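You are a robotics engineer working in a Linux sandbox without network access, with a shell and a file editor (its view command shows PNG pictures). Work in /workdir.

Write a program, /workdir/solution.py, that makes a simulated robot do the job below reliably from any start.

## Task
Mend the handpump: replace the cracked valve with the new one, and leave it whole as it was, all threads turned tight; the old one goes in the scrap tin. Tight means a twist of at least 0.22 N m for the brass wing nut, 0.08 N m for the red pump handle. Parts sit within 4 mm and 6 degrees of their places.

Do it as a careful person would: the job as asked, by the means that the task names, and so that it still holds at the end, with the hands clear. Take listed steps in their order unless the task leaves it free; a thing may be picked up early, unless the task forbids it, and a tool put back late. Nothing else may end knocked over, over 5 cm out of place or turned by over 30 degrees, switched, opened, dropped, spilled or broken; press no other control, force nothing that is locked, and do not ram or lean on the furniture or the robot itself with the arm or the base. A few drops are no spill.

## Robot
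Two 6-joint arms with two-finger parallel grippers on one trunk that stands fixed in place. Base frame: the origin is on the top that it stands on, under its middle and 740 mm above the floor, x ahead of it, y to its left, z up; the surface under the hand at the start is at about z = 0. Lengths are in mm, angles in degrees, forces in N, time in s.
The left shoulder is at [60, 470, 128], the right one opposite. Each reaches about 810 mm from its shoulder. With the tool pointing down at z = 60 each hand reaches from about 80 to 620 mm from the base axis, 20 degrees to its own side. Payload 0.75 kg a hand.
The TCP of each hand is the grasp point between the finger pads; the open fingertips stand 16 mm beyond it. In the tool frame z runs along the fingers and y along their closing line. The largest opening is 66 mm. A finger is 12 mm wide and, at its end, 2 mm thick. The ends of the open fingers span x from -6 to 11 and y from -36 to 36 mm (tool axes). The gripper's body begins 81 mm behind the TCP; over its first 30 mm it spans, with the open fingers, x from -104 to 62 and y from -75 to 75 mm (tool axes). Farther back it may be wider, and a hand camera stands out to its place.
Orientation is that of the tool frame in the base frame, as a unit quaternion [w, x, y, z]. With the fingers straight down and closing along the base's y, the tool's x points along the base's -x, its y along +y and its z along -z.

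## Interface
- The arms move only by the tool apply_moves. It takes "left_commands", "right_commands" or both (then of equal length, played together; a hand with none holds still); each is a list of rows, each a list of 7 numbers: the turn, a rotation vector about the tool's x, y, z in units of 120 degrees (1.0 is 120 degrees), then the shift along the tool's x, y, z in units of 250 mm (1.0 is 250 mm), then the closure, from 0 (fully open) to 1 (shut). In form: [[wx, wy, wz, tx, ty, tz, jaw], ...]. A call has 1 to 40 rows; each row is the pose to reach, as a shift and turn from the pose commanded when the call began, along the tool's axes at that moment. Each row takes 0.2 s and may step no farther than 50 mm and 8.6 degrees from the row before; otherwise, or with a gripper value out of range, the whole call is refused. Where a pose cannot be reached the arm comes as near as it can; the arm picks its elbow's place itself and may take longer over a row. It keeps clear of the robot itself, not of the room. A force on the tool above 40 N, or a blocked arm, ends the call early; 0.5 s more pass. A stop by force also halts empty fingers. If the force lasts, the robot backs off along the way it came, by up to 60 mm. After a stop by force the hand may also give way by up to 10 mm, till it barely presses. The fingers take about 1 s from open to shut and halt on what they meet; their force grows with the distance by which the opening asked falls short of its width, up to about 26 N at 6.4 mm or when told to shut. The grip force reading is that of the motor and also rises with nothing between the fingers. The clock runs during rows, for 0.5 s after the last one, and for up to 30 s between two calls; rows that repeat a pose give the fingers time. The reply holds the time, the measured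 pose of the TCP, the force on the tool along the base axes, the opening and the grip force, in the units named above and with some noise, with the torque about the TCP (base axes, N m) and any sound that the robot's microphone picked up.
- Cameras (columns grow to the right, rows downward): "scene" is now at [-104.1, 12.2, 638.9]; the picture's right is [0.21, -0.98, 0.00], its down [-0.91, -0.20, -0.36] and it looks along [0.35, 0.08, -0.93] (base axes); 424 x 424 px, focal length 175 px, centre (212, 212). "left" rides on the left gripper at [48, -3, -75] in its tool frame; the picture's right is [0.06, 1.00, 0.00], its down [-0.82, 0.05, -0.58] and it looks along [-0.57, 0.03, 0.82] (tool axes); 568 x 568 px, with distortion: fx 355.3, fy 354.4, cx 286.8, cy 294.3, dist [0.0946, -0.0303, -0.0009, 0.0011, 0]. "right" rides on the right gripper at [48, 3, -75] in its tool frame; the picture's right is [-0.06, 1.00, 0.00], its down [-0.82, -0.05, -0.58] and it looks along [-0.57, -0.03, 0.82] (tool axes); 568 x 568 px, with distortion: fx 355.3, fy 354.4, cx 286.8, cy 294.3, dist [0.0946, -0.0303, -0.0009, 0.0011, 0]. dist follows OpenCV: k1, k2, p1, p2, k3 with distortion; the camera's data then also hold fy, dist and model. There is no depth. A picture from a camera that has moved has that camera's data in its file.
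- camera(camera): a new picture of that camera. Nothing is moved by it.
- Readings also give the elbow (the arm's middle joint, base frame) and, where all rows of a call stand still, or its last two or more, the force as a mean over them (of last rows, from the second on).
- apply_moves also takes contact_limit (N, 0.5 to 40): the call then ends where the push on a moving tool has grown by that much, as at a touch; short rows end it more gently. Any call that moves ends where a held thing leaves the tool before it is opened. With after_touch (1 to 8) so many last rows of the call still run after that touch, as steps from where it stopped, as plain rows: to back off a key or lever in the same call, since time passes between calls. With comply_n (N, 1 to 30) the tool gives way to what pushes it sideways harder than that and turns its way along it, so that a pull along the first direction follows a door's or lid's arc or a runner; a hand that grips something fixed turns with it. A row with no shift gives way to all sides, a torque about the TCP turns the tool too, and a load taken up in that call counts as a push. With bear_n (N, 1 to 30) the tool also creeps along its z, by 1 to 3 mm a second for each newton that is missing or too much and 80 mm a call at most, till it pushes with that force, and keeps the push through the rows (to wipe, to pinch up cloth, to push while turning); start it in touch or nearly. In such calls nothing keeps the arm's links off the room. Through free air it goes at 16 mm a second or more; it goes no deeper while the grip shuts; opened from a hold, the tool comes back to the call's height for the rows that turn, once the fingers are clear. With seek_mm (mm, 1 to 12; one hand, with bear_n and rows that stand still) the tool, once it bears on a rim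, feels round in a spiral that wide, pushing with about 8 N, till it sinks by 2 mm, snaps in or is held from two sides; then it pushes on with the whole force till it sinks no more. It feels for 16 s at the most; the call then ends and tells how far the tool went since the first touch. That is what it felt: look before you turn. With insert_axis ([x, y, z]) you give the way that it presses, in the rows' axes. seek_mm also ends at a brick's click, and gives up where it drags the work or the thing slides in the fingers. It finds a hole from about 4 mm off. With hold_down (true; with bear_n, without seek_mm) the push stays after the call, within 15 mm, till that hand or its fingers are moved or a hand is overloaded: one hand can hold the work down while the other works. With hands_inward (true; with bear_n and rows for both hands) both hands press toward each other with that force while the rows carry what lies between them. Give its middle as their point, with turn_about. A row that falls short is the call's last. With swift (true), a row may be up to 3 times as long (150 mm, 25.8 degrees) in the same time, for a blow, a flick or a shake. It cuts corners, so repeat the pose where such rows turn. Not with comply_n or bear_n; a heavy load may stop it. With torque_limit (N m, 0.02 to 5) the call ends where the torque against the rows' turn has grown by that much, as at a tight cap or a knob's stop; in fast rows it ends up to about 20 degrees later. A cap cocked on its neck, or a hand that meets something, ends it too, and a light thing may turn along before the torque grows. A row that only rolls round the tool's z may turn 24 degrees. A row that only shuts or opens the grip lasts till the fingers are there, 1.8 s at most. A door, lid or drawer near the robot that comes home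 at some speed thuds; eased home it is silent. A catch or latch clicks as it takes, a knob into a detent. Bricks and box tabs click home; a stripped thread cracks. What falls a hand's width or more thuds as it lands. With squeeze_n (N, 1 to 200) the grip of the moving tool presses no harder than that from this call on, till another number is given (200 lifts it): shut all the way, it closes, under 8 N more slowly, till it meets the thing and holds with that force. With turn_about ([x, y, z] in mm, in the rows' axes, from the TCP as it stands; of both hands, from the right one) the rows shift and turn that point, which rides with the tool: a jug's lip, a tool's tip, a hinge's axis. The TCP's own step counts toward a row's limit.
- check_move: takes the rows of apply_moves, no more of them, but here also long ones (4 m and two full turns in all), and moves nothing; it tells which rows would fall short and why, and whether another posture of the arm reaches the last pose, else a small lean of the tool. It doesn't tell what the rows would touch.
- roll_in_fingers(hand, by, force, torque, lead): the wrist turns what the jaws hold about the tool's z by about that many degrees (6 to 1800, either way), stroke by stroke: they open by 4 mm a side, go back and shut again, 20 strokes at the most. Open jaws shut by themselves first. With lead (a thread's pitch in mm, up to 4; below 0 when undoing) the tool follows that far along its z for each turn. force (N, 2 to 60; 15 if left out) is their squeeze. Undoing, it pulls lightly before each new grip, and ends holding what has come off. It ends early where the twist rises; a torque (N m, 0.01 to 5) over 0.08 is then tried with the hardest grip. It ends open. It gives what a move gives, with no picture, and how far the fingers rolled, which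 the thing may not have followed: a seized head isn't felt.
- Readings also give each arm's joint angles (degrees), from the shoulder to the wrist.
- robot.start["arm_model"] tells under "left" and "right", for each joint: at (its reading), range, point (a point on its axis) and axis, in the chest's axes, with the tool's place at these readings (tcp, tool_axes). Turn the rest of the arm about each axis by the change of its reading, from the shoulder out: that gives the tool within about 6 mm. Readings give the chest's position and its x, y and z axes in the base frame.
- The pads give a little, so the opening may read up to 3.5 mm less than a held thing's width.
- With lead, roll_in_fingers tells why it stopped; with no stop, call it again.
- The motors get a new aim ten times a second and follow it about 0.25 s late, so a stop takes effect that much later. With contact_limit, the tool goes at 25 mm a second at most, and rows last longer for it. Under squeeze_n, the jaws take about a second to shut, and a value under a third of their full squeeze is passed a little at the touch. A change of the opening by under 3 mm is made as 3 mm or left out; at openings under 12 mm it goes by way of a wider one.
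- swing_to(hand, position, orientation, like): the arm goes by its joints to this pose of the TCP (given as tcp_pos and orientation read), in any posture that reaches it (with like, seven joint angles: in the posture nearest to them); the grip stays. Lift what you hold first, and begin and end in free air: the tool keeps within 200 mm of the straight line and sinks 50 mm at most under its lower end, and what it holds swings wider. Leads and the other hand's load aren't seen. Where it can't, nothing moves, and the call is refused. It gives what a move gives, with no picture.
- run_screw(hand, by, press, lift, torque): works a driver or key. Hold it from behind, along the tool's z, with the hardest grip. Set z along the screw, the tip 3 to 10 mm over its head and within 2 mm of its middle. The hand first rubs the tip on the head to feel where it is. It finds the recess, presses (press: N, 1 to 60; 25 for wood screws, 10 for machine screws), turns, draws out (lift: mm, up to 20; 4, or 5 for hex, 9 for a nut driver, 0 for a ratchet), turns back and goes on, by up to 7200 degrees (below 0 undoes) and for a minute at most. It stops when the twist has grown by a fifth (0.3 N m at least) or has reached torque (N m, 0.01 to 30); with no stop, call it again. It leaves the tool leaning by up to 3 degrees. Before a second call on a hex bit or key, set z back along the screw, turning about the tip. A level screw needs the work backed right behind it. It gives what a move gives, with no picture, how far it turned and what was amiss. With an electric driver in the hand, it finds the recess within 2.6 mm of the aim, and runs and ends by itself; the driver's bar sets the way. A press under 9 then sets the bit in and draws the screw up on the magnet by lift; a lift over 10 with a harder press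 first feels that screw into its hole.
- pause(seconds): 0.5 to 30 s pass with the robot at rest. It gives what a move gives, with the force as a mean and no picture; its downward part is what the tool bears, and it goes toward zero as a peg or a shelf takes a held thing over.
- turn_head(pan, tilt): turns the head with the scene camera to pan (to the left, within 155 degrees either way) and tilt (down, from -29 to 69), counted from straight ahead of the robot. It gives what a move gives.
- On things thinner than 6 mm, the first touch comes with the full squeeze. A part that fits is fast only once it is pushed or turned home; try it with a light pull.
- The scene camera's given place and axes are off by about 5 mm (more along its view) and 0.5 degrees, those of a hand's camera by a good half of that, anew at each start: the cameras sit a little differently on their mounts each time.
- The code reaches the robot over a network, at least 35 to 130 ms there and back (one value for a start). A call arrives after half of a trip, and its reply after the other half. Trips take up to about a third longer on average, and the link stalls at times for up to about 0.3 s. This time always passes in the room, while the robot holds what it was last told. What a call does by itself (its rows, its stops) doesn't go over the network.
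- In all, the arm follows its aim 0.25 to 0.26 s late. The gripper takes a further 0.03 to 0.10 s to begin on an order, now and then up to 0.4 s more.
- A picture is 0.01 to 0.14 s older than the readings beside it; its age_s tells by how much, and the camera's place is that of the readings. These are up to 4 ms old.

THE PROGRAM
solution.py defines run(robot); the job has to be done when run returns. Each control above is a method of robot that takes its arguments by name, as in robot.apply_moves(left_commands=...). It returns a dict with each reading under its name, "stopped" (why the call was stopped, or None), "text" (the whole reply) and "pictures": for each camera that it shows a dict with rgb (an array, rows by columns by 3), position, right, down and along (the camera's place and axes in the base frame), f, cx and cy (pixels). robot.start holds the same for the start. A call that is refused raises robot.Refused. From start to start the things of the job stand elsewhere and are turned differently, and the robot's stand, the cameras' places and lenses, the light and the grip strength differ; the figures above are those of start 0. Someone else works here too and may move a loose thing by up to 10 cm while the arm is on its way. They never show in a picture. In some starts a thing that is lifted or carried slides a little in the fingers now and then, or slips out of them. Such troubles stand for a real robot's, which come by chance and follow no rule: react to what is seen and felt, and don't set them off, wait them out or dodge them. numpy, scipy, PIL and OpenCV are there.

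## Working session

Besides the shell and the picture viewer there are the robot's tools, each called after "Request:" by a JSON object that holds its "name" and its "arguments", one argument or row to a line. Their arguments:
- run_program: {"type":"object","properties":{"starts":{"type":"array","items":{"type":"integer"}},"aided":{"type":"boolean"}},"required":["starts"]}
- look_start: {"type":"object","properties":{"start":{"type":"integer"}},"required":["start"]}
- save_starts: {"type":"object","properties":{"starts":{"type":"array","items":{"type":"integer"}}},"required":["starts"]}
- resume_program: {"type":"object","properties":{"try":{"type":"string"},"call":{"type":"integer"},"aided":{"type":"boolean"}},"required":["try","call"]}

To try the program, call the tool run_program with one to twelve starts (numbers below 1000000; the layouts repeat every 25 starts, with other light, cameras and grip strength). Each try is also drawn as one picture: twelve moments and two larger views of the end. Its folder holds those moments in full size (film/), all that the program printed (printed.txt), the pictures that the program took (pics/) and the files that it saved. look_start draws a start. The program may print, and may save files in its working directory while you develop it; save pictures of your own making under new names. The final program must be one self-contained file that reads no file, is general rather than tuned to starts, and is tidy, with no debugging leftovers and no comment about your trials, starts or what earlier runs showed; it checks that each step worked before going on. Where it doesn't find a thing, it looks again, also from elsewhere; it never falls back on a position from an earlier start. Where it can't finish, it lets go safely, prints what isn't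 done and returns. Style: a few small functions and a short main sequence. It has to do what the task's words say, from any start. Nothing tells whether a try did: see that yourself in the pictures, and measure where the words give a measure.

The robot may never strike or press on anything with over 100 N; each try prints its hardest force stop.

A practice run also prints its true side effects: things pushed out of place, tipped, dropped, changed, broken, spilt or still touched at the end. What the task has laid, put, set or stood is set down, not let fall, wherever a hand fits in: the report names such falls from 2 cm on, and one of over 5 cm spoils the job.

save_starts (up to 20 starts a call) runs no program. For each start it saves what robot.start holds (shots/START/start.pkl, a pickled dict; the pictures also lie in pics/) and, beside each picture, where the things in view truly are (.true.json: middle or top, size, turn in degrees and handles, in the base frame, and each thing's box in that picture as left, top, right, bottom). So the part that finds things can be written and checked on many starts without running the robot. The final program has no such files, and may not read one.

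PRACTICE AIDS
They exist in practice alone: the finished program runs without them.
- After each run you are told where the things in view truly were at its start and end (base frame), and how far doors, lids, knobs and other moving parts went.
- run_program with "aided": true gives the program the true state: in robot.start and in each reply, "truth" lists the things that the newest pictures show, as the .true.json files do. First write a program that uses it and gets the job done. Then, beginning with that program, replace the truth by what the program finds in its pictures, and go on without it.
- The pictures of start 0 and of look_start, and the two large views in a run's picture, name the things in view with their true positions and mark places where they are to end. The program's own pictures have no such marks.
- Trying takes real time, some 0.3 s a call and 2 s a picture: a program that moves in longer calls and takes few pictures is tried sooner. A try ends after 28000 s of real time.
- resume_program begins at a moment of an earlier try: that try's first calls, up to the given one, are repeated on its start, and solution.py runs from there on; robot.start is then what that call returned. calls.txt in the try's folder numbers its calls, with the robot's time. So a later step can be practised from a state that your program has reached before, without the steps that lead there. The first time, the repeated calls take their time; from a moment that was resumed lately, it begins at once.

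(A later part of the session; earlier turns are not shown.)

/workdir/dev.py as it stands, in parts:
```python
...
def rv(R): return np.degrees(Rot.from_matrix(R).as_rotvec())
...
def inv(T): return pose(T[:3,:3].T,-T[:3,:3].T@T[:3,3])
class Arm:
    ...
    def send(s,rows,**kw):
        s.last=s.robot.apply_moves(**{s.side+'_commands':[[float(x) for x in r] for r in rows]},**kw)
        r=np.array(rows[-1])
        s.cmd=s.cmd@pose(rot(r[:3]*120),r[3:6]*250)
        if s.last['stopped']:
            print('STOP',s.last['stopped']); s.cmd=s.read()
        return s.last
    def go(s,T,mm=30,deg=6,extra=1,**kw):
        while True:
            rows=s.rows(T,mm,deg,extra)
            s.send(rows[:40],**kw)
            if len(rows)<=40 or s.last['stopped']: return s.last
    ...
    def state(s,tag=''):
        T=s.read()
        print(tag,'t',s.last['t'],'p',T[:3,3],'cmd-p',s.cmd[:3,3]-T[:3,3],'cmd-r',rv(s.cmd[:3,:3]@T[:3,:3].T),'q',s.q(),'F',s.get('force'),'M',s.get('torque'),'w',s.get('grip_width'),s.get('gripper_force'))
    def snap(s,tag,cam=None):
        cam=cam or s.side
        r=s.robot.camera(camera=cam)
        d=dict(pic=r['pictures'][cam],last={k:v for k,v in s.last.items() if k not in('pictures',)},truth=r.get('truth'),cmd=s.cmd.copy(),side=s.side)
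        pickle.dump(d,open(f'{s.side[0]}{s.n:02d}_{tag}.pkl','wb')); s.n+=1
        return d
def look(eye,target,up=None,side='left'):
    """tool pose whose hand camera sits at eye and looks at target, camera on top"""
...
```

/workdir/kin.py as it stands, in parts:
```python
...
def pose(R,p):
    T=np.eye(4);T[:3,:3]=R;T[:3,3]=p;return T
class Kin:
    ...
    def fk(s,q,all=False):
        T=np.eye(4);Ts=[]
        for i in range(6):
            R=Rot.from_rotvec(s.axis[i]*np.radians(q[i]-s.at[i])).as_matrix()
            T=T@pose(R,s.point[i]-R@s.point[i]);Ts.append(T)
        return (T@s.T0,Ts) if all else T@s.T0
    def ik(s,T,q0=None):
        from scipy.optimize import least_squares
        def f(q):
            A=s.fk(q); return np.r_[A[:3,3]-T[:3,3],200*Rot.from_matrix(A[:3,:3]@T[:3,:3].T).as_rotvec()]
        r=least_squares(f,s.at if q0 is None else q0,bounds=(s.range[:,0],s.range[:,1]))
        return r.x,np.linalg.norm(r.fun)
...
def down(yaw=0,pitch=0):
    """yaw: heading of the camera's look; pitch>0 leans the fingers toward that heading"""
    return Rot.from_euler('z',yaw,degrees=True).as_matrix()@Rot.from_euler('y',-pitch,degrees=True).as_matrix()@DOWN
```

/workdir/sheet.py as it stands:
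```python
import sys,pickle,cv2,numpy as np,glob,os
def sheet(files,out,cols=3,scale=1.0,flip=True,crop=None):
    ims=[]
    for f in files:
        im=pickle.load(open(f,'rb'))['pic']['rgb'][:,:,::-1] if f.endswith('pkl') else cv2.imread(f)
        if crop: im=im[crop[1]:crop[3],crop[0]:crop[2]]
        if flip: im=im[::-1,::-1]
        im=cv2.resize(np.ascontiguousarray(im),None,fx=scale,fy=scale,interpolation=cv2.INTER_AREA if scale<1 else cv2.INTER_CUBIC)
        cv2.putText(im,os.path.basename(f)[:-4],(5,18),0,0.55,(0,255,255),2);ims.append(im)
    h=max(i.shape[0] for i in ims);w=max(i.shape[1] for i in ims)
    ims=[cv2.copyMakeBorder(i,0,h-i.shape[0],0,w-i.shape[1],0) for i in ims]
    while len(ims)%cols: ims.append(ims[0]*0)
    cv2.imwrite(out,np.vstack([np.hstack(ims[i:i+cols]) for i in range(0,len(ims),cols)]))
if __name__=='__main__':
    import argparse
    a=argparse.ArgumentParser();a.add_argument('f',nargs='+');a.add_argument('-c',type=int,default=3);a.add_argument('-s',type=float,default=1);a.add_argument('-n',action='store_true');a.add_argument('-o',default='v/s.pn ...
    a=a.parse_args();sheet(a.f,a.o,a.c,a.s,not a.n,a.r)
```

View /workdir/v/s.png

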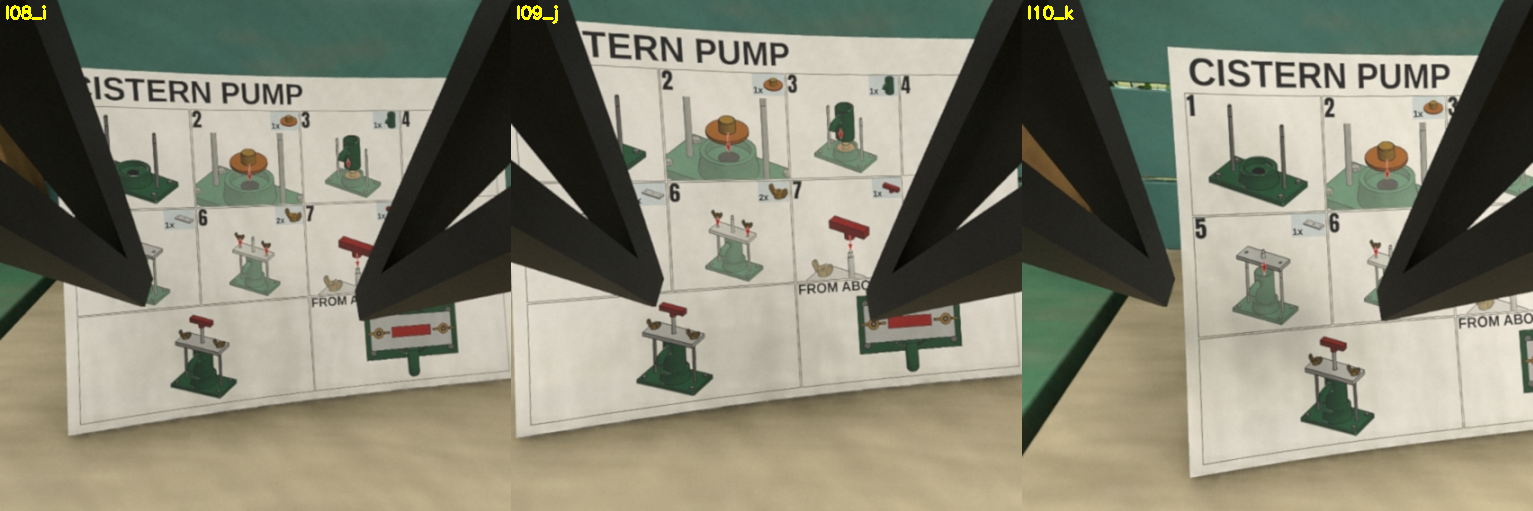

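```bash
cd /workdir; sed -e "s/; short by.*//" -e "s/(row .: //" -e "s/the arm would meet the robot's //" runs/006_start0/printed.txt | awk '{k=$1" "$2; $1="";$2=""; a[k]=a[k]" |"$0} END{for(k in a) print k, a[k]}' | sort -n
```

```text
20 150  |  -180 row 3 body |  -135 row 3 body |  -90 row 3 body |  -45 row 3 body |  0 row 3 body |  45 row 3 body |  90 row 2, 3 joint 6 at its end
20 215  |  -180 row 3 body |  -135 row 3 body |  -90 row 3 body |  -45 row 3 body |  0 row 3 body |  45 row 3 body |  90 row 2, 3 joint 6 at its end
20 260  |  -180 row 3 body |  -135 row 3 body |  -90 row 3 body |  -45 row 3 body |  0 row 3 body |  45 row 3 body |  90 row 2, 3 joint 6 at its end
20 300  |  -180 row 2, 3 joint 5 at its end |  -135 row 2, 3 joint 5 at its end |  -90 row 2, 3 joint 5 at its end |  -45 row 2, 3 joint 5 at its end |  0 row 2, 3 joint 5 at its end |  45 row 2, 3 joint 5 at its end |  90 row 2, 3 joint 5, 6 at its end
80 150  |  -180 row 3 body |  -135 row 3 body |  -90 row 3 body |  -45 row 3 body |  0 row 3 body |  45 row 3 body |  90 row 2, 3 joint 6 at its end
80 215  |  -180 row 3 body |  -135 row 3 body |  -90 row 3 body |  -45 row 3 body |  0 row 3 body |  45 row 3 body |  90 row 2, 3 joint 6 at its end
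80 260  |  -180 row 3 body |  -135 row 3 body |  -90 row 3 body |  -45 row 3 body |  0 row 3 body |  45 row 3 body |  90 row 2, 3 joint 6 at its end
80 300  |  -180 row 3 body |  -135 row 3 body |  -90 row 3 body |  -45 row 3 body |  0 row 3 body |  45 row 3 body |  90 row 2, 3 joint 6 at its end
140 150  |  -180 row 3 body |  -135 row 3 body |  -90 row 3 body |  -45 row 3 body |  0 row 3 body |  45 row 3 body |  90 row 2, 3 joint 6 at its end
140 215  |  -180 row 3 body |  -135 row 3 body |  -90 row 3 body |  -45 row 3 body |  0 row 3 body |  45 row 3 body |  90 row 2, 3 joint 6 at its end
140 260  |  -180 row 3 body |  -135 row 3 body |  -90 row 3 body |  -45 row 3 body |  0 row 3 body |  45 row 3 body |  90 row 2, 3 joint 6 at its end
140 300  |  -180 row 3 body |  -135 row 3 body |  -90 row 3 body |  -45 row 3 body |  0 row 3 body |  45 row 3 body |  90 row 2, 3 joint 6 at its end
```

```bash
cd /workdir; cat > solution.py <<'EOF'
import sys,re
sys.path.insert(0,'/workdir')
from dev import *
def run(robot):
    L=Arm(robot,'left');R=Arm(robot,'right')
    L.go(pose(down(-90),[250,200,250]))
    R.go(pose(down(90),[250,-250,250]))
    def row(A,T):
        D=inv(A.cmd)@T
        return [float(x) for x in [*(rv(D[:3,:3])/120),*(D[:3,3]/250),0]]
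    def chk(A,Ts):
        r=robot.check_move(**{A.side+'_commands':[row(A,T) for T in Ts]})
        m=re.search(r'short: row (\d+)[^(]*\(row \d+: ([^;]*);',r['text'])
        return (int(m[1])-1,m[2].replace("the arm would meet the robot's ",'')[:8],r['text']) if m else (None,r['text'][:10],'')
    for A,yaw,pitch in ((L,-90,0),(L,-180,0),(L,0,0),(L,-90,20),(L,-150,30),(R,90,0)):
      print(A.side,yaw,pitch)
      for z in (20,60,100,150,215,260):
        out=[]
        for th in (0,9,32,47,70):
            rs=np.arange(280,45,-6.)
            d=np.array([np.cos(np.radians(th)),np.sin(np.radians(th)),0])
            if A is R: d[1]*=-1
            i,why,txt=chk(A,[pose(down(yaw,pitch),d*r+[0,0,z]) for r in rs])
            out.append(f'{th}:{rs[i] if i is not None else None} {why}')
        print('  ',z,' | '.join(out))
    print(txt)
EOF
```

```text
(no output)
```

Request:
{"name": "run_program", "arguments": {
  "starts": [0],
  "aided": true
}}

```text
start 0: the program ran to its end; ended at 31 s after 182 calls; force stops 0; side effects: none; picture: runs/007_start0/film.png
truly, at the start (base frame, mm): new valve middle [65.0, 251.0, 11.0], turned -73.0 degrees; pump barrel middle [105.0, 80.0, 85.0], turned -90.0 degrees; pump head plate middle [130.0, 80.0, 141.0], turned -90.0 degrees; brass wing nut middle [130.0, 140.0, 158.0], turned -90.0 degrees; brass wing nut middle [130.0, 20.0, 158.0], turned -90.0 degrees; red pump handle middle [130.0, 80.0, 215.0], turned -90.0 degrees; cis scrap top [20.0, -144.0, 4.0], turned -77.0 degrees; leaflet middle [411.0, 381.0, 133.0], turned -81.0 degrees; press ring middle [280.0, -160.0, 18.0], turned -98.0 degrees
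truly, at the end (base frame, mm): new valve middle [65.0, 251.0, 11.0], turned -73.0 degrees; pump barrel middle [105.0, 80.0, 85.0], turned -90.0 degrees; pump piston middle [130.0, 80.0, 130.0], turned -90.0 degrees; pump head plate middle [130.0, 80.0, 141.0], turned -90.0 degrees; brass wing nut middle [130.0, 140.0, 158.0], turned -90.0 degrees; brass wing nut middle [130.0, 20.0, 158.0], turned -90.0 degrees; red pump handle middle [130.0, 80.0, 215.0], turned -90.0 degrees; cis scrap top [20.0, -144.0, 4.0], turned -77.0 degrees; press ring middle [280.0, -160.0, 18.0], turned -98.0 degrees; leaflet middle [411.0, 381.0, 133.0], turned -81.0 degrees; scrap tin middle [20.0, -144.0, 15.0], turned -77.0 degrees
body
   215 0:166.0 body | 9:160.0 body | 32:172.0 body | 47:196.0 body | 70:280.0 body
   260 0:280.0 joint 5  | 9:160.0 body | 32:172.0 body | 47:196.0 body | 70:280.0 body
left 0 0
   20 0:166.0 body | 9:160.0 body | 32:166.0 body | 47:190.0 body | 70:280.0 body
   60 0:166.0 body | 9:160.0 body | 32:172.0 body | 47:190.0 body | 70:280.0 body
   100 0:166.0 body | 9:160.0 body | 32:172.0 body | 47:196.0 body | 70:280.0 body
   150 0:166.0 body | 9:160.0 body | 32:172.0 body | 47:196.0 body | 70:280.0 body
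   215 0:166.0 body | 9:160.0 body | 32:172.0 body | 47:196.0 body | 70:280.0 body
   260 0:280.0 the arm  | 9:160.0 body | 32:172.0 body | 47:196.0 body | 70:280.0 body
left -90 20
   20 0:148.0 body | 9:142.0 body | 32:154.0 body | 47:172.0 body | 70:268.0 body
   60 0:148.0 body | 9:142.0 body | 32:154.0 body | 47:172.0 body | 70:268.0 body
   100 0:148.0 body | 9:148.0 body | 32:154.0 body | 47:172.0 body | 70:268.0 body
   150 0:148.0 body | 9:142.0 body | 32:154.0 body | 47:178.0 body | 70:268.0 body
   215 0:148.0 body | 9:148.0 body | 32:154.0 body | 47:178.0 body | 70:268.0 body
   260 0:148.0 body | 9:148.0 body | 32:154.0 body | 47:178.0 body | 70:274.0 body
left -150 30
   20 0:64.0 body | 9:64.0 body | 32:70.0 body | 47:76.0 body | 70:118.0 body
   60 0:64.0 body | 9:64.0 body | 32:70.0 body | 47:76.0 body | 70:124.0 body
   100 0:64.0 body | 9:64.0 body | 32:70.0 body | 47:76.0 body | 70:124.0 body
   150 0:64.0 body | 9:64.0 body | 32:70.0 body | 47:82.0 body | 70:124.0 body
   215 0:70.0 body | 9:64.0 body | 32:70.0 body | 47:82.0 body | 70:124.0 body
   260 0:70.0 body | 9:64.0 body | 32:70.0 body | 47:82.0 body | 70:124.0 body
right 90 0
   20 0:160.0 body | 9:160.0 body | 32:166.0 body | 47:190.0 body | 70:280.0 body
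   60 0:160.0 body | 9:160.0 body | 32:166.0 body | 47:190.0 body | 70:280.0 body
   100 0:166.0 body | 9:160.0 body | 32:166.0 body | 47:196.0 body | 70:280.0 body
   150 0:166.0 body | 9:160.0 body | 32:172.0 body | 47:196.0 body | 70:280.0 body
   215 0:166.0 body | 9:160.0 body | 32:172.0 body | 47:196.0 body | 70:280.0 body
   260 0:280.0 the arm  | 9:160.0 body | 32:172.0 body | 47:196.0 body | 70:280.0 body
right hand would fall short: row 1, 2, 3, 4, 5, 6, 7, 8, 9, 10, 11, 12, 13, 14, 15, 16, 17, 18, 19, 20, 21, 22, 23, 24, 25, 26, 27, 28, 29, 30, 31, 32, 33, 34, 35, 36, 37, 38, 39, 40 (row 1: the arm would meet the robot's body; short by 16.0 mm and 0.0 degrees; no clear posture reaches the last pose from here)
```

```bash
cd /workdir; cat $(ls -d runs/* | tail -1)/printed.txt | head -24
```

```text
left -90 0
   20 0:160.0 body | 9:160.0 body | 32:166.0 body | 47:196.0 body | 70:280.0 body
   60 0:166.0 body | 9:160.0 body | 32:166.0 body | 47:196.0 body | 70:280.0 body
   100 0:166.0 body | 9:160.0 body | 32:172.0 body | 47:196.0 body | 70:280.0 body
   150 0:166.0 body | 9:160.0 body | 32:172.0 body | 47:196.0 body | 70:280.0 body
   215 0:166.0 body | 9:160.0 body | 32:172.0 body | 47:196.0 body | 70:280.0 body
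   260 0:280.0 joint 5  | 9:160.0 body | 32:172.0 body | 47:196.0 body | 70:280.0 body
left -180 0
   20 0:166.0 body | 9:160.0 body | 32:172.0 body | 47:190.0 body | 70:280.0 body
   60 0:166.0 body | 9:160.0 body | 32:172.0 body | 47:190.0 body | 70:280.0 body
   100 0:166.0 body | 9:160.0 body | 32:172.0 body | 47:196.0 body | 70:280.0 body
   150 0:166.0 body | 9:160.0 body | 32:172.0 body | 47:196.0 body | 70:280.0 body
   215 0:166.0 body | 9:160.0 body | 32:172.0 body | 47:196.0 body | 70:280.0 body
   260 0:280.0 joint 5  | 9:160.0 body | 32:172.0 body | 47:196.0 body | 70:280.0 body
left 0 0
   20 0:166.0 body | 9:160.0 body | 32:166.0 body | 47:190.0 body | 70:280.0 body
   60 0:166.0 body | 9:160.0 body | 32:172.0 body | 47:190.0 body | 70:280.0 body
   100 0:166.0 body | 9:160.0 body | 32:172.0 body | 47:196.0 body | 70:280.0 body
   150 0:166.0 body | 9:160.0 body | 32:172.0 body | 47:196.0 body | 70:280.0 body
   215 0:166.0 body | 9:160.0 body | 32:172.0 body | 47:196.0 body | 70:280.0 body
   260 0:280.0 the arm  | 9:160.0 body | 32:172.0 body | 47:196.0 body | 70:280.0 body
left -90 20
   20 0:148.0 body | 9:142.0 body | 32:154.0 body | 47:172.0 body | 70:268.0 body
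   60 0:148.0 body | 9:142.0 body | 32:154.0 body | 47:172.0 body | 70:268.0 body
```

```bash
cd /workdir; cat > solution.py <<'EOF'
import sys,re
sys.path.insert(0,'/workdir')
from dev import *
def run(robot):
    L=Arm(robot,'left');R=Arm(robot,'right')
    L.go(pose(down(-90),[250,200,250]))
    def row(A,T):
        D=inv(A.cmd)@T
        return [float(x) for x in [*(rv(D[:3,:3])/120),*(D[:3,3]/250),0]]
    def chk(A,Ts):
        r=robot.check_move(**{A.side+'_commands':[row(A,T) for T in Ts]})
        return r['text'].replace('left hand would fall short: ','').replace('(1 is at the shoulder)','').replace("the arm would meet the robot's ",'')
    for p in ([130,80,215],[130,20,160],[130,140,160],[130,80,50],[75,27,60],[100,200,60],[60,250,60],[0,225,60],[-50,300,60]):
        print(p,chk(L,[pose(down(-90),p)]))
    for p in ([130,80,270],[130,140,270],[100,200,200],[60,250,200],[0,225,200],[-50,300,200]):
        q=Rot.from_matrix(down(-90)).as_quat()[[3,0,1,2]]
        try:
            L.last=robot.swing_to(hand='left',position=p,orientation=q.tolist()); L.state(str(p))
        except robot.Refused as e: print(p,'refused',e)
EOF
```

```text
(no output)
```

Request:
{"name": "run_program", "arguments": {
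  "starts": [0],
  "aided": true
}}

```text
start 0: the program ran to its end; ended at 6 s after 16 calls; force stops 0; side effects: none; picture: runs/008_start0/film.png
truly, at the start (base frame, mm): new valve middle [65.0, 251.0, 11.0], turned -73.0 degrees; pump barrel middle [105.0, 80.0, 85.0], turned -90.0 degrees; pump head plate middle [130.0, 80.0, 141.0], turned -90.0 degrees; brass wing nut middle [130.0, 140.0, 158.0], turned -90.0 degrees; brass wing nut middle [130.0, 20.0, 158.0], turned -90.0 degrees; red pump handle middle [130.0, 80.0, 215.0], turned -90.0 degrees; cis scrap top [20.0, -144.0, 4.0], turned -77.0 degrees; leaflet middle [411.0, 381.0, 133.0], turned -81.0 degrees; press ring middle [280.0, -160.0, 18.0], turned -98.0 degrees
truly, at the end (base frame, mm): new valve middle [65.0, 251.0, 11.0], turned -73.0 degrees; pump barrel middle [105.0, 80.0, 85.0], turned -90.0 degrees; pump head plate middle [130.0, 80.0, 141.0], turned -90.0 degrees; brass wing nut middle [130.0, 140.0, 158.0], turned -90.0 degrees; brass wing nut middle [130.0, 20.0, 158.0], turned -90.0 degrees; red pump handle middle [130.0, 80.0, 215.0], turned -90.0 degrees; cis scrap top [20.0, -144.0, 4.0], turned -77.0 degrees; leaflet middle [411.0, 381.0, 133.0], turned -81.0 degrees; press ring middle [280.0, -160.0, 18.0], turned -98.0 degrees
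[130, 80, 215] row 1 (row 1: body; short by 27.0 mm and 0.0 degrees; no clear posture reaches the last pose from here; it does with the tool turned by [0.0, 15.0, 0.0] degrees about the base axes)
[130, 20, 160] row 1 (row 1: body; short by 53.0 mm and 0.0 degrees; no clear posture reaches the last pose from here; it does with the tool turned by [0.0, 15.0, 0.0] degrees about the base axes)
[130, 140, 160] row 1 (row 1: body; short by 10.0 mm and 0.0 degrees; no clear posture reaches the last pose from here; it does with the tool turned by [0.0, 15.0, 0.0] degrees about the base axes)
[130, 80, 50] row 1 (row 1: body; short by 38.0 mm and 0.0 degrees; no clear posture reaches the last pose from here; it does with the tool turned by [0.0, 15.0, 0.0] degrees about the base axes)
[75, 27, 60] row 1 (row 1: body; short by 131.0 mm and 0.0 degrees; no clear posture reaches the last pose from here; it does with the tool turned by [0.0, 30.0, 0.0] degrees about the base axes)
[100, 200, 60] row 1 (row 1: body; short by 39.0 mm and 0.0 degrees; no clear posture reaches the last pose from here; it does with the tool turned by [0.0, 15.0, 0.0] degrees about the base axes)
[60, 250, 60] row 1 (row 1: body; short by 80.0 mm and 0.0 degrees; no clear posture reaches the last pose from here; it does with the tool turned by [0.0, 15.0, 0.0] degrees about the base axes)
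[0, 225, 60] row 1 (row 1: body; short by 153.0 mm and 0.0 degrees; no clear posture reaches the last pose from here)
[-50, 300, 60] row 1 (row 1: body; short by 201.0 mm and 0.0 degrees; no clear posture reaches the last pose from here)
[130, 80, 270] refused it found no way there; nothing moved
[130, 140, 270] refused it found no way there; nothing moved
[100, 200, 200] refused it found no way there; nothing moved
[60, 250, 200] refused it found no way there; nothing moved
[0, 225, 200] refused it found no way there; nothing moved
[-50, 300, 200] refused it found no way there; nothing moved
```

```bash
cd /workdir; cat > solution.py <<'EOF'
import sys,re
sys.path.insert(0,'/workdir')
from dev import *
def run(robot):
    L=Arm(robot,'left');R=Arm(robot,'right')
    K={'left':Kin(robot.start,'left'),'right':Kin(robot.start,'right')}
    def swing(A,T):
        q=Rot.from_matrix(T[:3,:3]).as_quat()[[3,0,1,2]]
        A.last=robot.swing_to(hand=A.side,position=T[:3,3].tolist(),orientation=q.tolist()); A.cmd=T; A.state()
    swing(L,pose(down(-90),[200,250,300]))
    def row(A,T):
        D=inv(A.cmd)@T
        return [float(x) for x in [*(rv(D[:3,:3])/120),*(D[:3,3]/250),0]]
    def chk(A,Ts):
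        r=robot.check_move(**{A.side+'_commands':[row(A,T) for T in Ts]})
        m=re.search(r'short: row (\d+)[^(]*\(row \d+: ([^;]*);',r['text'])
        return (int(m[1])-1,m[2].replace("the arm would meet the robot's ",'')[:8],r['text']) if m else (None,r['text'][:10],'')
    def scan():
      for q in ([-40,130,0,90,0],[-10,90,0,100,0],[10,90,0,80,0],[40,50,0,90,0],[50,30,0,30,0],[0,90,0,30,0],[-30,50,0,90,0],[10,90,40,80,0],[10,90,-40,80,0]):
        a=np.arange(66,86,.5)
        i,why,txt=chk(L,[K['left'].fk([w,*q]) for w in a])
        print(q,a[i] if i is not None else None,why,end=' | ')
        a=np.arange(0,-175,-5)
        i,why,txt=chk(L,[K['left'].fk([w,*q]) for w in a])
        print(a[i] if i is not None else None,why)
    scan()
    if 'head pan, tilt' in robot.start:
        robot.turn_head(pan=-90,tilt=0); scan()
EOF
```

```text
(no output)
```

Request:
{"name": "run_program", "arguments": {
  "starts": [0,2],
  "aided": true
}}

```text
start 0: the program ran to its end; ended at 9 s after 38 calls; force stops 0; side effects: none; picture: runs/009_start0/film.png
truly, at the start (base frame, mm): new valve middle [65.0, 251.0, 11.0], turned -73.0 degrees; pump barrel middle [105.0, 80.0, 85.0], turned -90.0 degrees; pump head plate middle [130.0, 80.0, 141.0], turned -90.0 degrees; brass wing nut middle [130.0, 140.0, 158.0], turned -90.0 degrees; brass wing nut middle [130.0, 20.0, 158.0], turned -90.0 degrees; red pump handle middle [130.0, 80.0, 215.0], turned -90.0 degrees; cis scrap top [20.0, -144.0, 4.0], turned -77.0 degrees; leaflet middle [411.0, 381.0, 133.0], turned -81.0 degrees; press ring middle [280.0, -160.0, 18.0], turned -98.0 degrees
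truly, at the end (base frame, mm): leaflet middle [411.0, 381.0, 133.0], turned -81.0 degrees
 t 1.7 p [202.4 248.9 295.8] cmd-p [-2.4  1.1  4.2] cmd-r [-0.97 -0.65 -0.89] q [ 57.3 -16.2  94.1  -0.1 103.3 -31.9] F [0.8, -1.5, 0.5] M [0.02, 0.03, 0.04] w 66.1 0.0
[-40, 130, 0, 90, 0] 78.0 body | -70 body
[-10, 90, 0, 100, 0] 77.5 body | -70 body
[10, 90, 0, 80, 0] 77.5 body | -70 body
[40, 50, 0, 90, 0] 77.5 body | -70 body
[50, 30, 0, 30, 0] 77.0 body | -70 body
[0, 90, 0, 30, 0] 77.5 body | -70 body
[-30, 50, 0, 90, 0] 82.5 body | -75 body
[10, 90, 40, 80, 0] 77.5 body | -70 body
[10, 90, -40, 80, 0] 77.5 body | -70 body
[-40, 130, 0, 90, 0] 78.0 body | -70 body
[-10, 90, 0, 100, 0] 77.5 body | -70 body
[10, 90, 0, 80, 0] 77.5 body | -70 body
[40, 50, 0, 90, 0] 77.5 body | -70 body
[50, 30, 0, 30, 0] 77.0 body | -70 body
[0, 90, 0, 30, 0] 77.5 body | -70 body
[-30, 50, 0, 90, 0] 82.5 body | -75 body
[10, 90, 40, 80, 0] 77.5 body | -70 body
[10, 90, -40, 80, 0] 77.5 body | -70 body

start 2: the program ran to its end; ended at 3 s after 19 calls; force stops 0; side effects: none; picture: runs/009_start2/film.png
truly, at the start (base frame, mm): new valve middle [0.0, 225.0, 11.0], turned -49.0 degrees; pump barrel middle [105.0, 80.0, 85.0], turned -90.0 degrees; pump head plate middle [130.0, 80.0, 141.0], turned -90.0 degrees; red pump handle middle [130.0, 80.0, 215.0], turned -90.0 degrees; cis scrap top [96.0, -277.0, 4.0], turned -72.0 degrees; leaflet middle [341.0, 326.0, 133.0], turned -103.0 degrees; scrap tin middle [96.0, -277.0, 15.0], turned -72.0 degrees; press ring middle [280.0, -160.0, 18.0], turned -98.0 degrees
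truly, at the end (base frame, mm): new valve middle [0.0, 225.0, 11.0], turned -49.0 degrees; pump barrel middle [105.0, 80.0, 85.0], turned -90.0 degrees; pump head plate middle [130.0, 80.0, 141.0], turned -90.0 degrees; red pump handle middle [130.0, 80.0, 215.0], turned -90.0 degrees; cis scrap top [96.0, -277.0, 4.0], turned -72.0 degrees; leaflet middle [341.0, 326.0, 133.0], turned -103.0 degrees; scrap tin middle [96.0, -277.0, 15.0], turned -72.0 degrees; press ring middle [280.0, -160.0, 18.0], turned -98.0 degrees
 t 1.6 p [202.6 249.6 295.5] cmd-p [-2.6  0.4  4.5] cmd-r [-0.81 -0.65 -0.89] q [ 57.1 -16.4  94.3   0.1 103.1 -32.1] F [1.6, -1.2, 1.3] M [0.05, 0.0, 0.01] w 66.0 0.1
[-40, 130, 0, 90, 0] 78.0 body | -70 body
[-10, 90, 0, 100, 0] 77.5 body | -70 body
[10, 90, 0, 80, 0] 77.5 body | -70 body
[40, 50, 0, 90, 0] 77.5 body | -70 body
[50, 30, 0, 30, 0] 77.0 body | -70 body
[0, 90, 0, 30, 0] 77.5 body | -70 body
[-30, 50, 0, 90, 0] 83.0 body | -75 body
[10, 90, 40, 80, 0] 77.5 body | -70 body
[10, 90, -40, 80, 0] 77.5 body | -70 body
```

```bash
cd /workdir
cat >> dev.py <<'EOF'
def swing(A,T):
    q=Rot.from_matrix(T[:3,:3]).as_quat()[[3,0,1,2]]
    A.last=A.robot.swing_to(hand=A.side,position=T[:3,3].tolist(),orientation=q.tolist()); A.cmd=T.copy()
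def grippts():
    P=[]
    for z,x0,x1,y in ((16,-6,11,36),(0,-8,13,38),(-30,-12,18,45),(-60,-16,22,55),(-81,-30,62,75),(-111,-104,62,75),(-150,-104,40,50),(-200,-40,40,40)):
        for x in np.linspace(x0,x1,5):
            for yy in ((-y,-33,33,y) if z>-80 else np.linspace(-y,y,7)): P.append([x,yy,z])
    return np.array(P)
def clearance(T):
    P=grippts()@T[:3,:3].T+T[:3,3]
    def box(lo,hi): return np.linalg.norm(np.maximum(0,np.maximum(np.array(lo)-P,P-hi)),axis=1).min()
    return min(box([100,0,0],[160,160,172]),box([120,42,0],[140,118,230]),box([50,70,80],[130,90,125]),P[:,2].min(),box([-100,-50,0],[50,50,700]))
EOF
cat > tour.py <<'EOF'
from dev import *
LV=[((130,290,200),(130,80,110)),((130,250,300),(130,80,150)),((190,270,120),(130,80,100)),((240,210,200),(130,80,130)),((270,150,250),(130,80,140)),((290,80,200),(130,80,120)),((300,90,90),(130,80,70)),((260,80,210),(130,80,190)),((250,30,230),(130,40,150)),((220,90,330),(130,80,150)),((240,140,230),(130,140,155)),((150,260,235),(130,120,160))]
RV=[((200,-160,200),(130,80,110)),((270,-80,250),(130,80,130)),((300,-20,150),(130,80,110)),((220,-90,190),(130,20,155)),((180,-130,90),(130,80,60))]
if __name__=='__main__':
    st=pickle.load(open('shots/0/start.pkl','rb'))
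    for side,V in (('left',LV),('right',RV)):
        K=Kin(st,side);q=None
        for e,t in V:
            T=look(np.array(e,float),t,side=side); q,err=K.ik(T,q); print(e,T[:3,3],q,round(err,1),round(clearance(T)))
EOF
python3 tour.py
```

```text
(130, 290, 200) [130.31 209.62 161.56] [ 65.75 -34.17 139.29  17.1   46.72 -36.3 ] 0.0 35
(130, 250, 300) [130.31 185.68 238.35] [ 73.61 -21.06 110.45   3.75  77.63 -20.2 ] 0.0 55
(190, 270, 120) [163.73 185.79 107.46] [  43.19  -15.65  146.21   67.5    47.51 -115.5 ] 0.0 22
(240, 210, 200) [187.95 148.01 162.76] [ 50.55  -5.96 115.75  34.87  67.8  -95.93] 0.0 0
(270, 150, 250) [206.88 118.1  195.81] [  57.17    4.87   92.44   19.79   85.13 -101.8 ] 0.0 25
(290, 80, 200) [212.02  79.69 156.91] [  57.66   21.67   78.34   23.84   95.48 -126.71] 0.0 37
(300, 90, 90) [212.19  84.53  75.97] [  51.36   33.39   83.73   37.72   94.49 -136.62] 0.0 36
(260, 80, 210) [172.57  79.69 192.83] [  56.64   22.79   76.88   38.87  105.85 -124.51] 0.0 8
(250, 30, 230) [178.11  35.68 177.68] [  66.59   24.76   67.49   18.93   97.66 -120.68] 0.0 2
(220, 90, 330) [183.53  85.64 248.83] [  76.28    7.87   76.51   -8.31   94.38 -101.55] 0.0 11
(240, 140, 230) [168.52 139.69 176.82] [  61.53    4.18   97.2    18.11   88.76 -123.89] 0.0 0
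(150, 260, 235) [139.43 183.81 190.05] [ 64.92 -25.98 126.7   17.05  57.33 -43.07] 0.0 13
(200, -160, 200) [177.19 -80.7  166.39] [ 61.88  -4.82 114.74  32.54  48.19 -65.11] 0.0 58
(270, -80, 250) [220.37 -22.81 203.05] [ 60.46  15.99  77.2   24.41  78.82 -77.24] 0.0 50
(300, -20, 150) [225.59  24.13 128.71] [  56.22   34.32   68.89   43.84   82.59 -104.95] 0.0 35
(220, -90, 190) [166.06 -23.59 165.15] [ 61.27   9.74  99.33  43.95  61.29 -90.03] 0.0 21
(180, -130, 90) [159.99 -44.65  74.11] [  64.76    7.21  126.66   78.23   27.71 -108.75] 0.0 35
```

```bash
cd /workdir; cat > solution.py <<'EOF'
import sys,re
sys.path.insert(0,'/workdir')
from dev import *
from tour import *
def run(robot):
    L=Arm(robot,'left');R=Arm(robot,'right')
    swing(L,pose(down(-90),[200,250,300]))
    swing(R,pose(down(90),[250,-300,300]))
    for A,V,home in ((L,LV,pose(down(-90),[200,250,300])),(R,RV,pose(down(90),[250,-300,300]))):
        for e,t in V:
            e=np.array(e,float);u=(e-t)/np.linalg.norm(e-t)
            while clearance(look(e,t,side=A.side))<22: e=e+5*u
            T=look(e,t,side=A.side)
            A.go(look(e+35*u,t,side=A.side),extra=0);A.go(T,extra=2);A.state(); A.snap('v')
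            if 'short' in A.last['text']: print('SHORT')
            A.go(look(e+35*u,t,side=A.side),extra=0)
        A.go(home)
EOF
```

```text
(no output)
```

Request:
{"name": "run_program", "arguments": {
  "starts": [0]
}}

```text
start 0: the program ran to its end; ended at 84 s after 72 calls; force stops 0; side effects: none; picture: runs/010_start0/film.png
truly, at the start (base frame, mm): new valve middle [65.0, 251.0, 11.0], turned -73.0 degrees; pump barrel middle [105.0, 80.0, 85.0], turned -90.0 degrees; pump head plate middle [130.0, 80.0, 141.0], turned -90.0 degrees; brass wing nut middle [130.0, 140.0, 158.0], turned -90.0 degrees; brass wing nut middle [130.0, 20.0, 158.0], turned -90.0 degrees; red pump handle middle [130.0, 80.0, 215.0], turned -90.0 degrees; cis scrap top [20.0, -144.0, 4.0], turned -77.0 degrees; leaflet middle [411.0, 381.0, 133.0], turned -81.0 degrees; press ring middle [280.0, -160.0, 18.0], turned -98.0 degrees
truly, at the end (base frame, mm): new valve middle [65.0, 251.0, 11.0], turned -73.0 degrees; pump barrel middle [105.0, 80.0, 85.0], turned -90.0 degrees; pump piston middle [130.0, 80.0, 130.0], turned -90.0 degrees; pump head plate middle [130.0, 80.0, 141.0], turned -90.0 degrees; brass wing nut middle [130.0, 140.0, 158.0], turned -90.0 degrees; brass wing nut middle [130.0, 20.0, 158.0], turned -90.0 degrees; red pump handle middle [130.0, 80.0, 215.0], turned -90.0 degrees; cis scrap top [20.0, -144.0, 4.0], turned -77.0 degrees; press ring middle [280.0, -160.0, 18.0], turned -98.0 degrees; leaflet middle [411.0, 381.0, 133.0], turned -81.0 degrees; scrap tin middle [20.0, -144.0, 15.0], turned -77.0 degrees
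1 0.0
 t 19.8 p [209.1 172.6 170.8] cmd-p [-3.22 -3.4   3.37] cmd-r [-0.74  0.2   0.2 ] q [ 44.9  -7.  115.   33.6  72.6 -99.3] F [0.4, -0.2, 1.1] M [0.03, 0.0, -0.08] w 66.1 0.1
 t 24.0 p [210.  118.5 190.3] cmd-p [-3.12 -0.4   5.51] cmd-r [-0.86 -0.13  0.04] q [  56.9    5.8   92.3   19.4   85.3 -102.1] F [0.6, -1.6, 1.3] M [0.05, -0.01, -0.05] w 66.1 0.0
 t 28.5 p [214.7  79.8 141.7] cmd-p [-2.68 -0.11 15.21] cmd-r [-1.55 -0.77  0.12] q [  57.4   23.7   78.3   23.6   95.4 -127.1] F [2.7, -2.8, 0.0] M [-0.01, 0.02, -0.04] w 66.1 0.0
 t 32.6 p [212.2  87.7  62.5] cmd-p [-0.01 -3.17 13.47] cmd-r [-1.92 -0.76 -0.09] q [  51.3   35.1   83.9   37.2   94.4 -136.3] F [2.0, -2.7, -0.1] M [0.09, -0.04, -0.05] w 66.1 0.1
 t 36.8 p [195.3  79.  182.2] cmd-p [-2.96  0.69 13.68] cmd-r [-1.5  -0.78  0.18] q [  54.5   26.9   72.7   38.1  108.6 -125.2] F [2.2, -3.1, 0.0] M [-0.02, 0.01, -0.04] w 66.1 0.1
 t 41.1 p [201.2  33.5 176.2] cmd-p [-2.34  0.45 15.32] cmd-r [-1.98 -0.86  0.18] q [  64.3   29.    61.1   18.6  102.4 -121.6] F [1.7, -4.1, 0.3] M [0.0, 0.02, -0.03] w 66.1 0.1
 t 45.5 p [196.6  83.2 259.4] cmd-p [-1.9   3.68 11.76] cmd-r [-1.82 -0.55  0.17] q [  74.5   10.7   70.7   -8.3   99.  -104.1] F [0.7, -3.0, 0.7] M [-0.04, -0.01, -0.04] w 66.1 0.1
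 t 49.8 p [196.9 138.6 184.3] cmd-p [-3.59  1.09  9.42] cmd-r [-1.23 -0.63 -0.1 ] q [  58.     7.6   91.4   17.4   93.3 -125.9] F [1.0, -3.0, 1.1] M [0.03, 0.0, -0.06] w 66.1 0.0
 t 55.8 p [141.8 199.6 194.6] cmd-p [-0.5  -2.68  2.48] cmd-r [-0.29 -0.19 -0.  ] q [ 62.5 -28.7 127.7  17.6  60.  -45. ] F [0.7, 0.2, 0.2] M [0.0, 0.03, -0.07] w 66.1 0.1
 t 62.5 p [174.7 -85.7 158.6] cmd-p [2.49 5.   7.79] cmd-r [ 1.07 -0.49 -0.16] q [ 61.8  -4.8 116.   32.5  48.2 -65.3] F [-0.3, -2.9, -1.2] M [0.01, -0.03, 0.04] w 66.1 0.0
 t 66.7 p [221.5 -24.9 195.9] cmd-p [-1.13  2.09  7.15] cmd-r [ 1.13 -0.35 -0.01] q [ 60.3  16.5  77.6  24.1  79.  -77.3] F [-0.9, -2.4, -0.2] M [0.02, 0.02, 0.05] w 66.1 0.0
 t 71.1 p [226.2  22.1 118.3] cmd-p [-0.61  2.03 10.41] cmd-r [ 1.04 -0.07 -0.14] q [  56.2   35.1   69.4   43.3   82.4 -105.3] F [0.6, 0.8, -0.3] M [-0.01, -0.01, 0.06] w 66.1 0.1
 t 75.3 p [168.1 -34.1 159.7] cmd-p [1.03 6.76 6.64] cmd-r [ 1.07 -0.4  -0.07] q [ 60.3   9.1 100.9  43.7  62.1 -90.7] F [-0.3, -2.4, 0.5] M [-0.01, -0.02, 0.04] w 66.1 0.0
 t 79.5 p [160.9 -49.6  67. ] cmd-p [-0.91  4.95  7.11] cmd-r [ 0.97 -0.3  -0.21] q [  64.2    7.7  127.3   78.    28.  -109.2] F [-0.7, -1.8, 0.7] M [-0.01, -0.03, 0.06] w 66.1 0.1
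```

```bash
cd /workdir; d=runs/010_start0; python3 sheet.py $d/l0[1356]*.pkl $d/l09*.pkl $d/l1*.pkl $d/r03*.pkl $d/l07*.pkl -s 0.9
```

```text
(no output)
```

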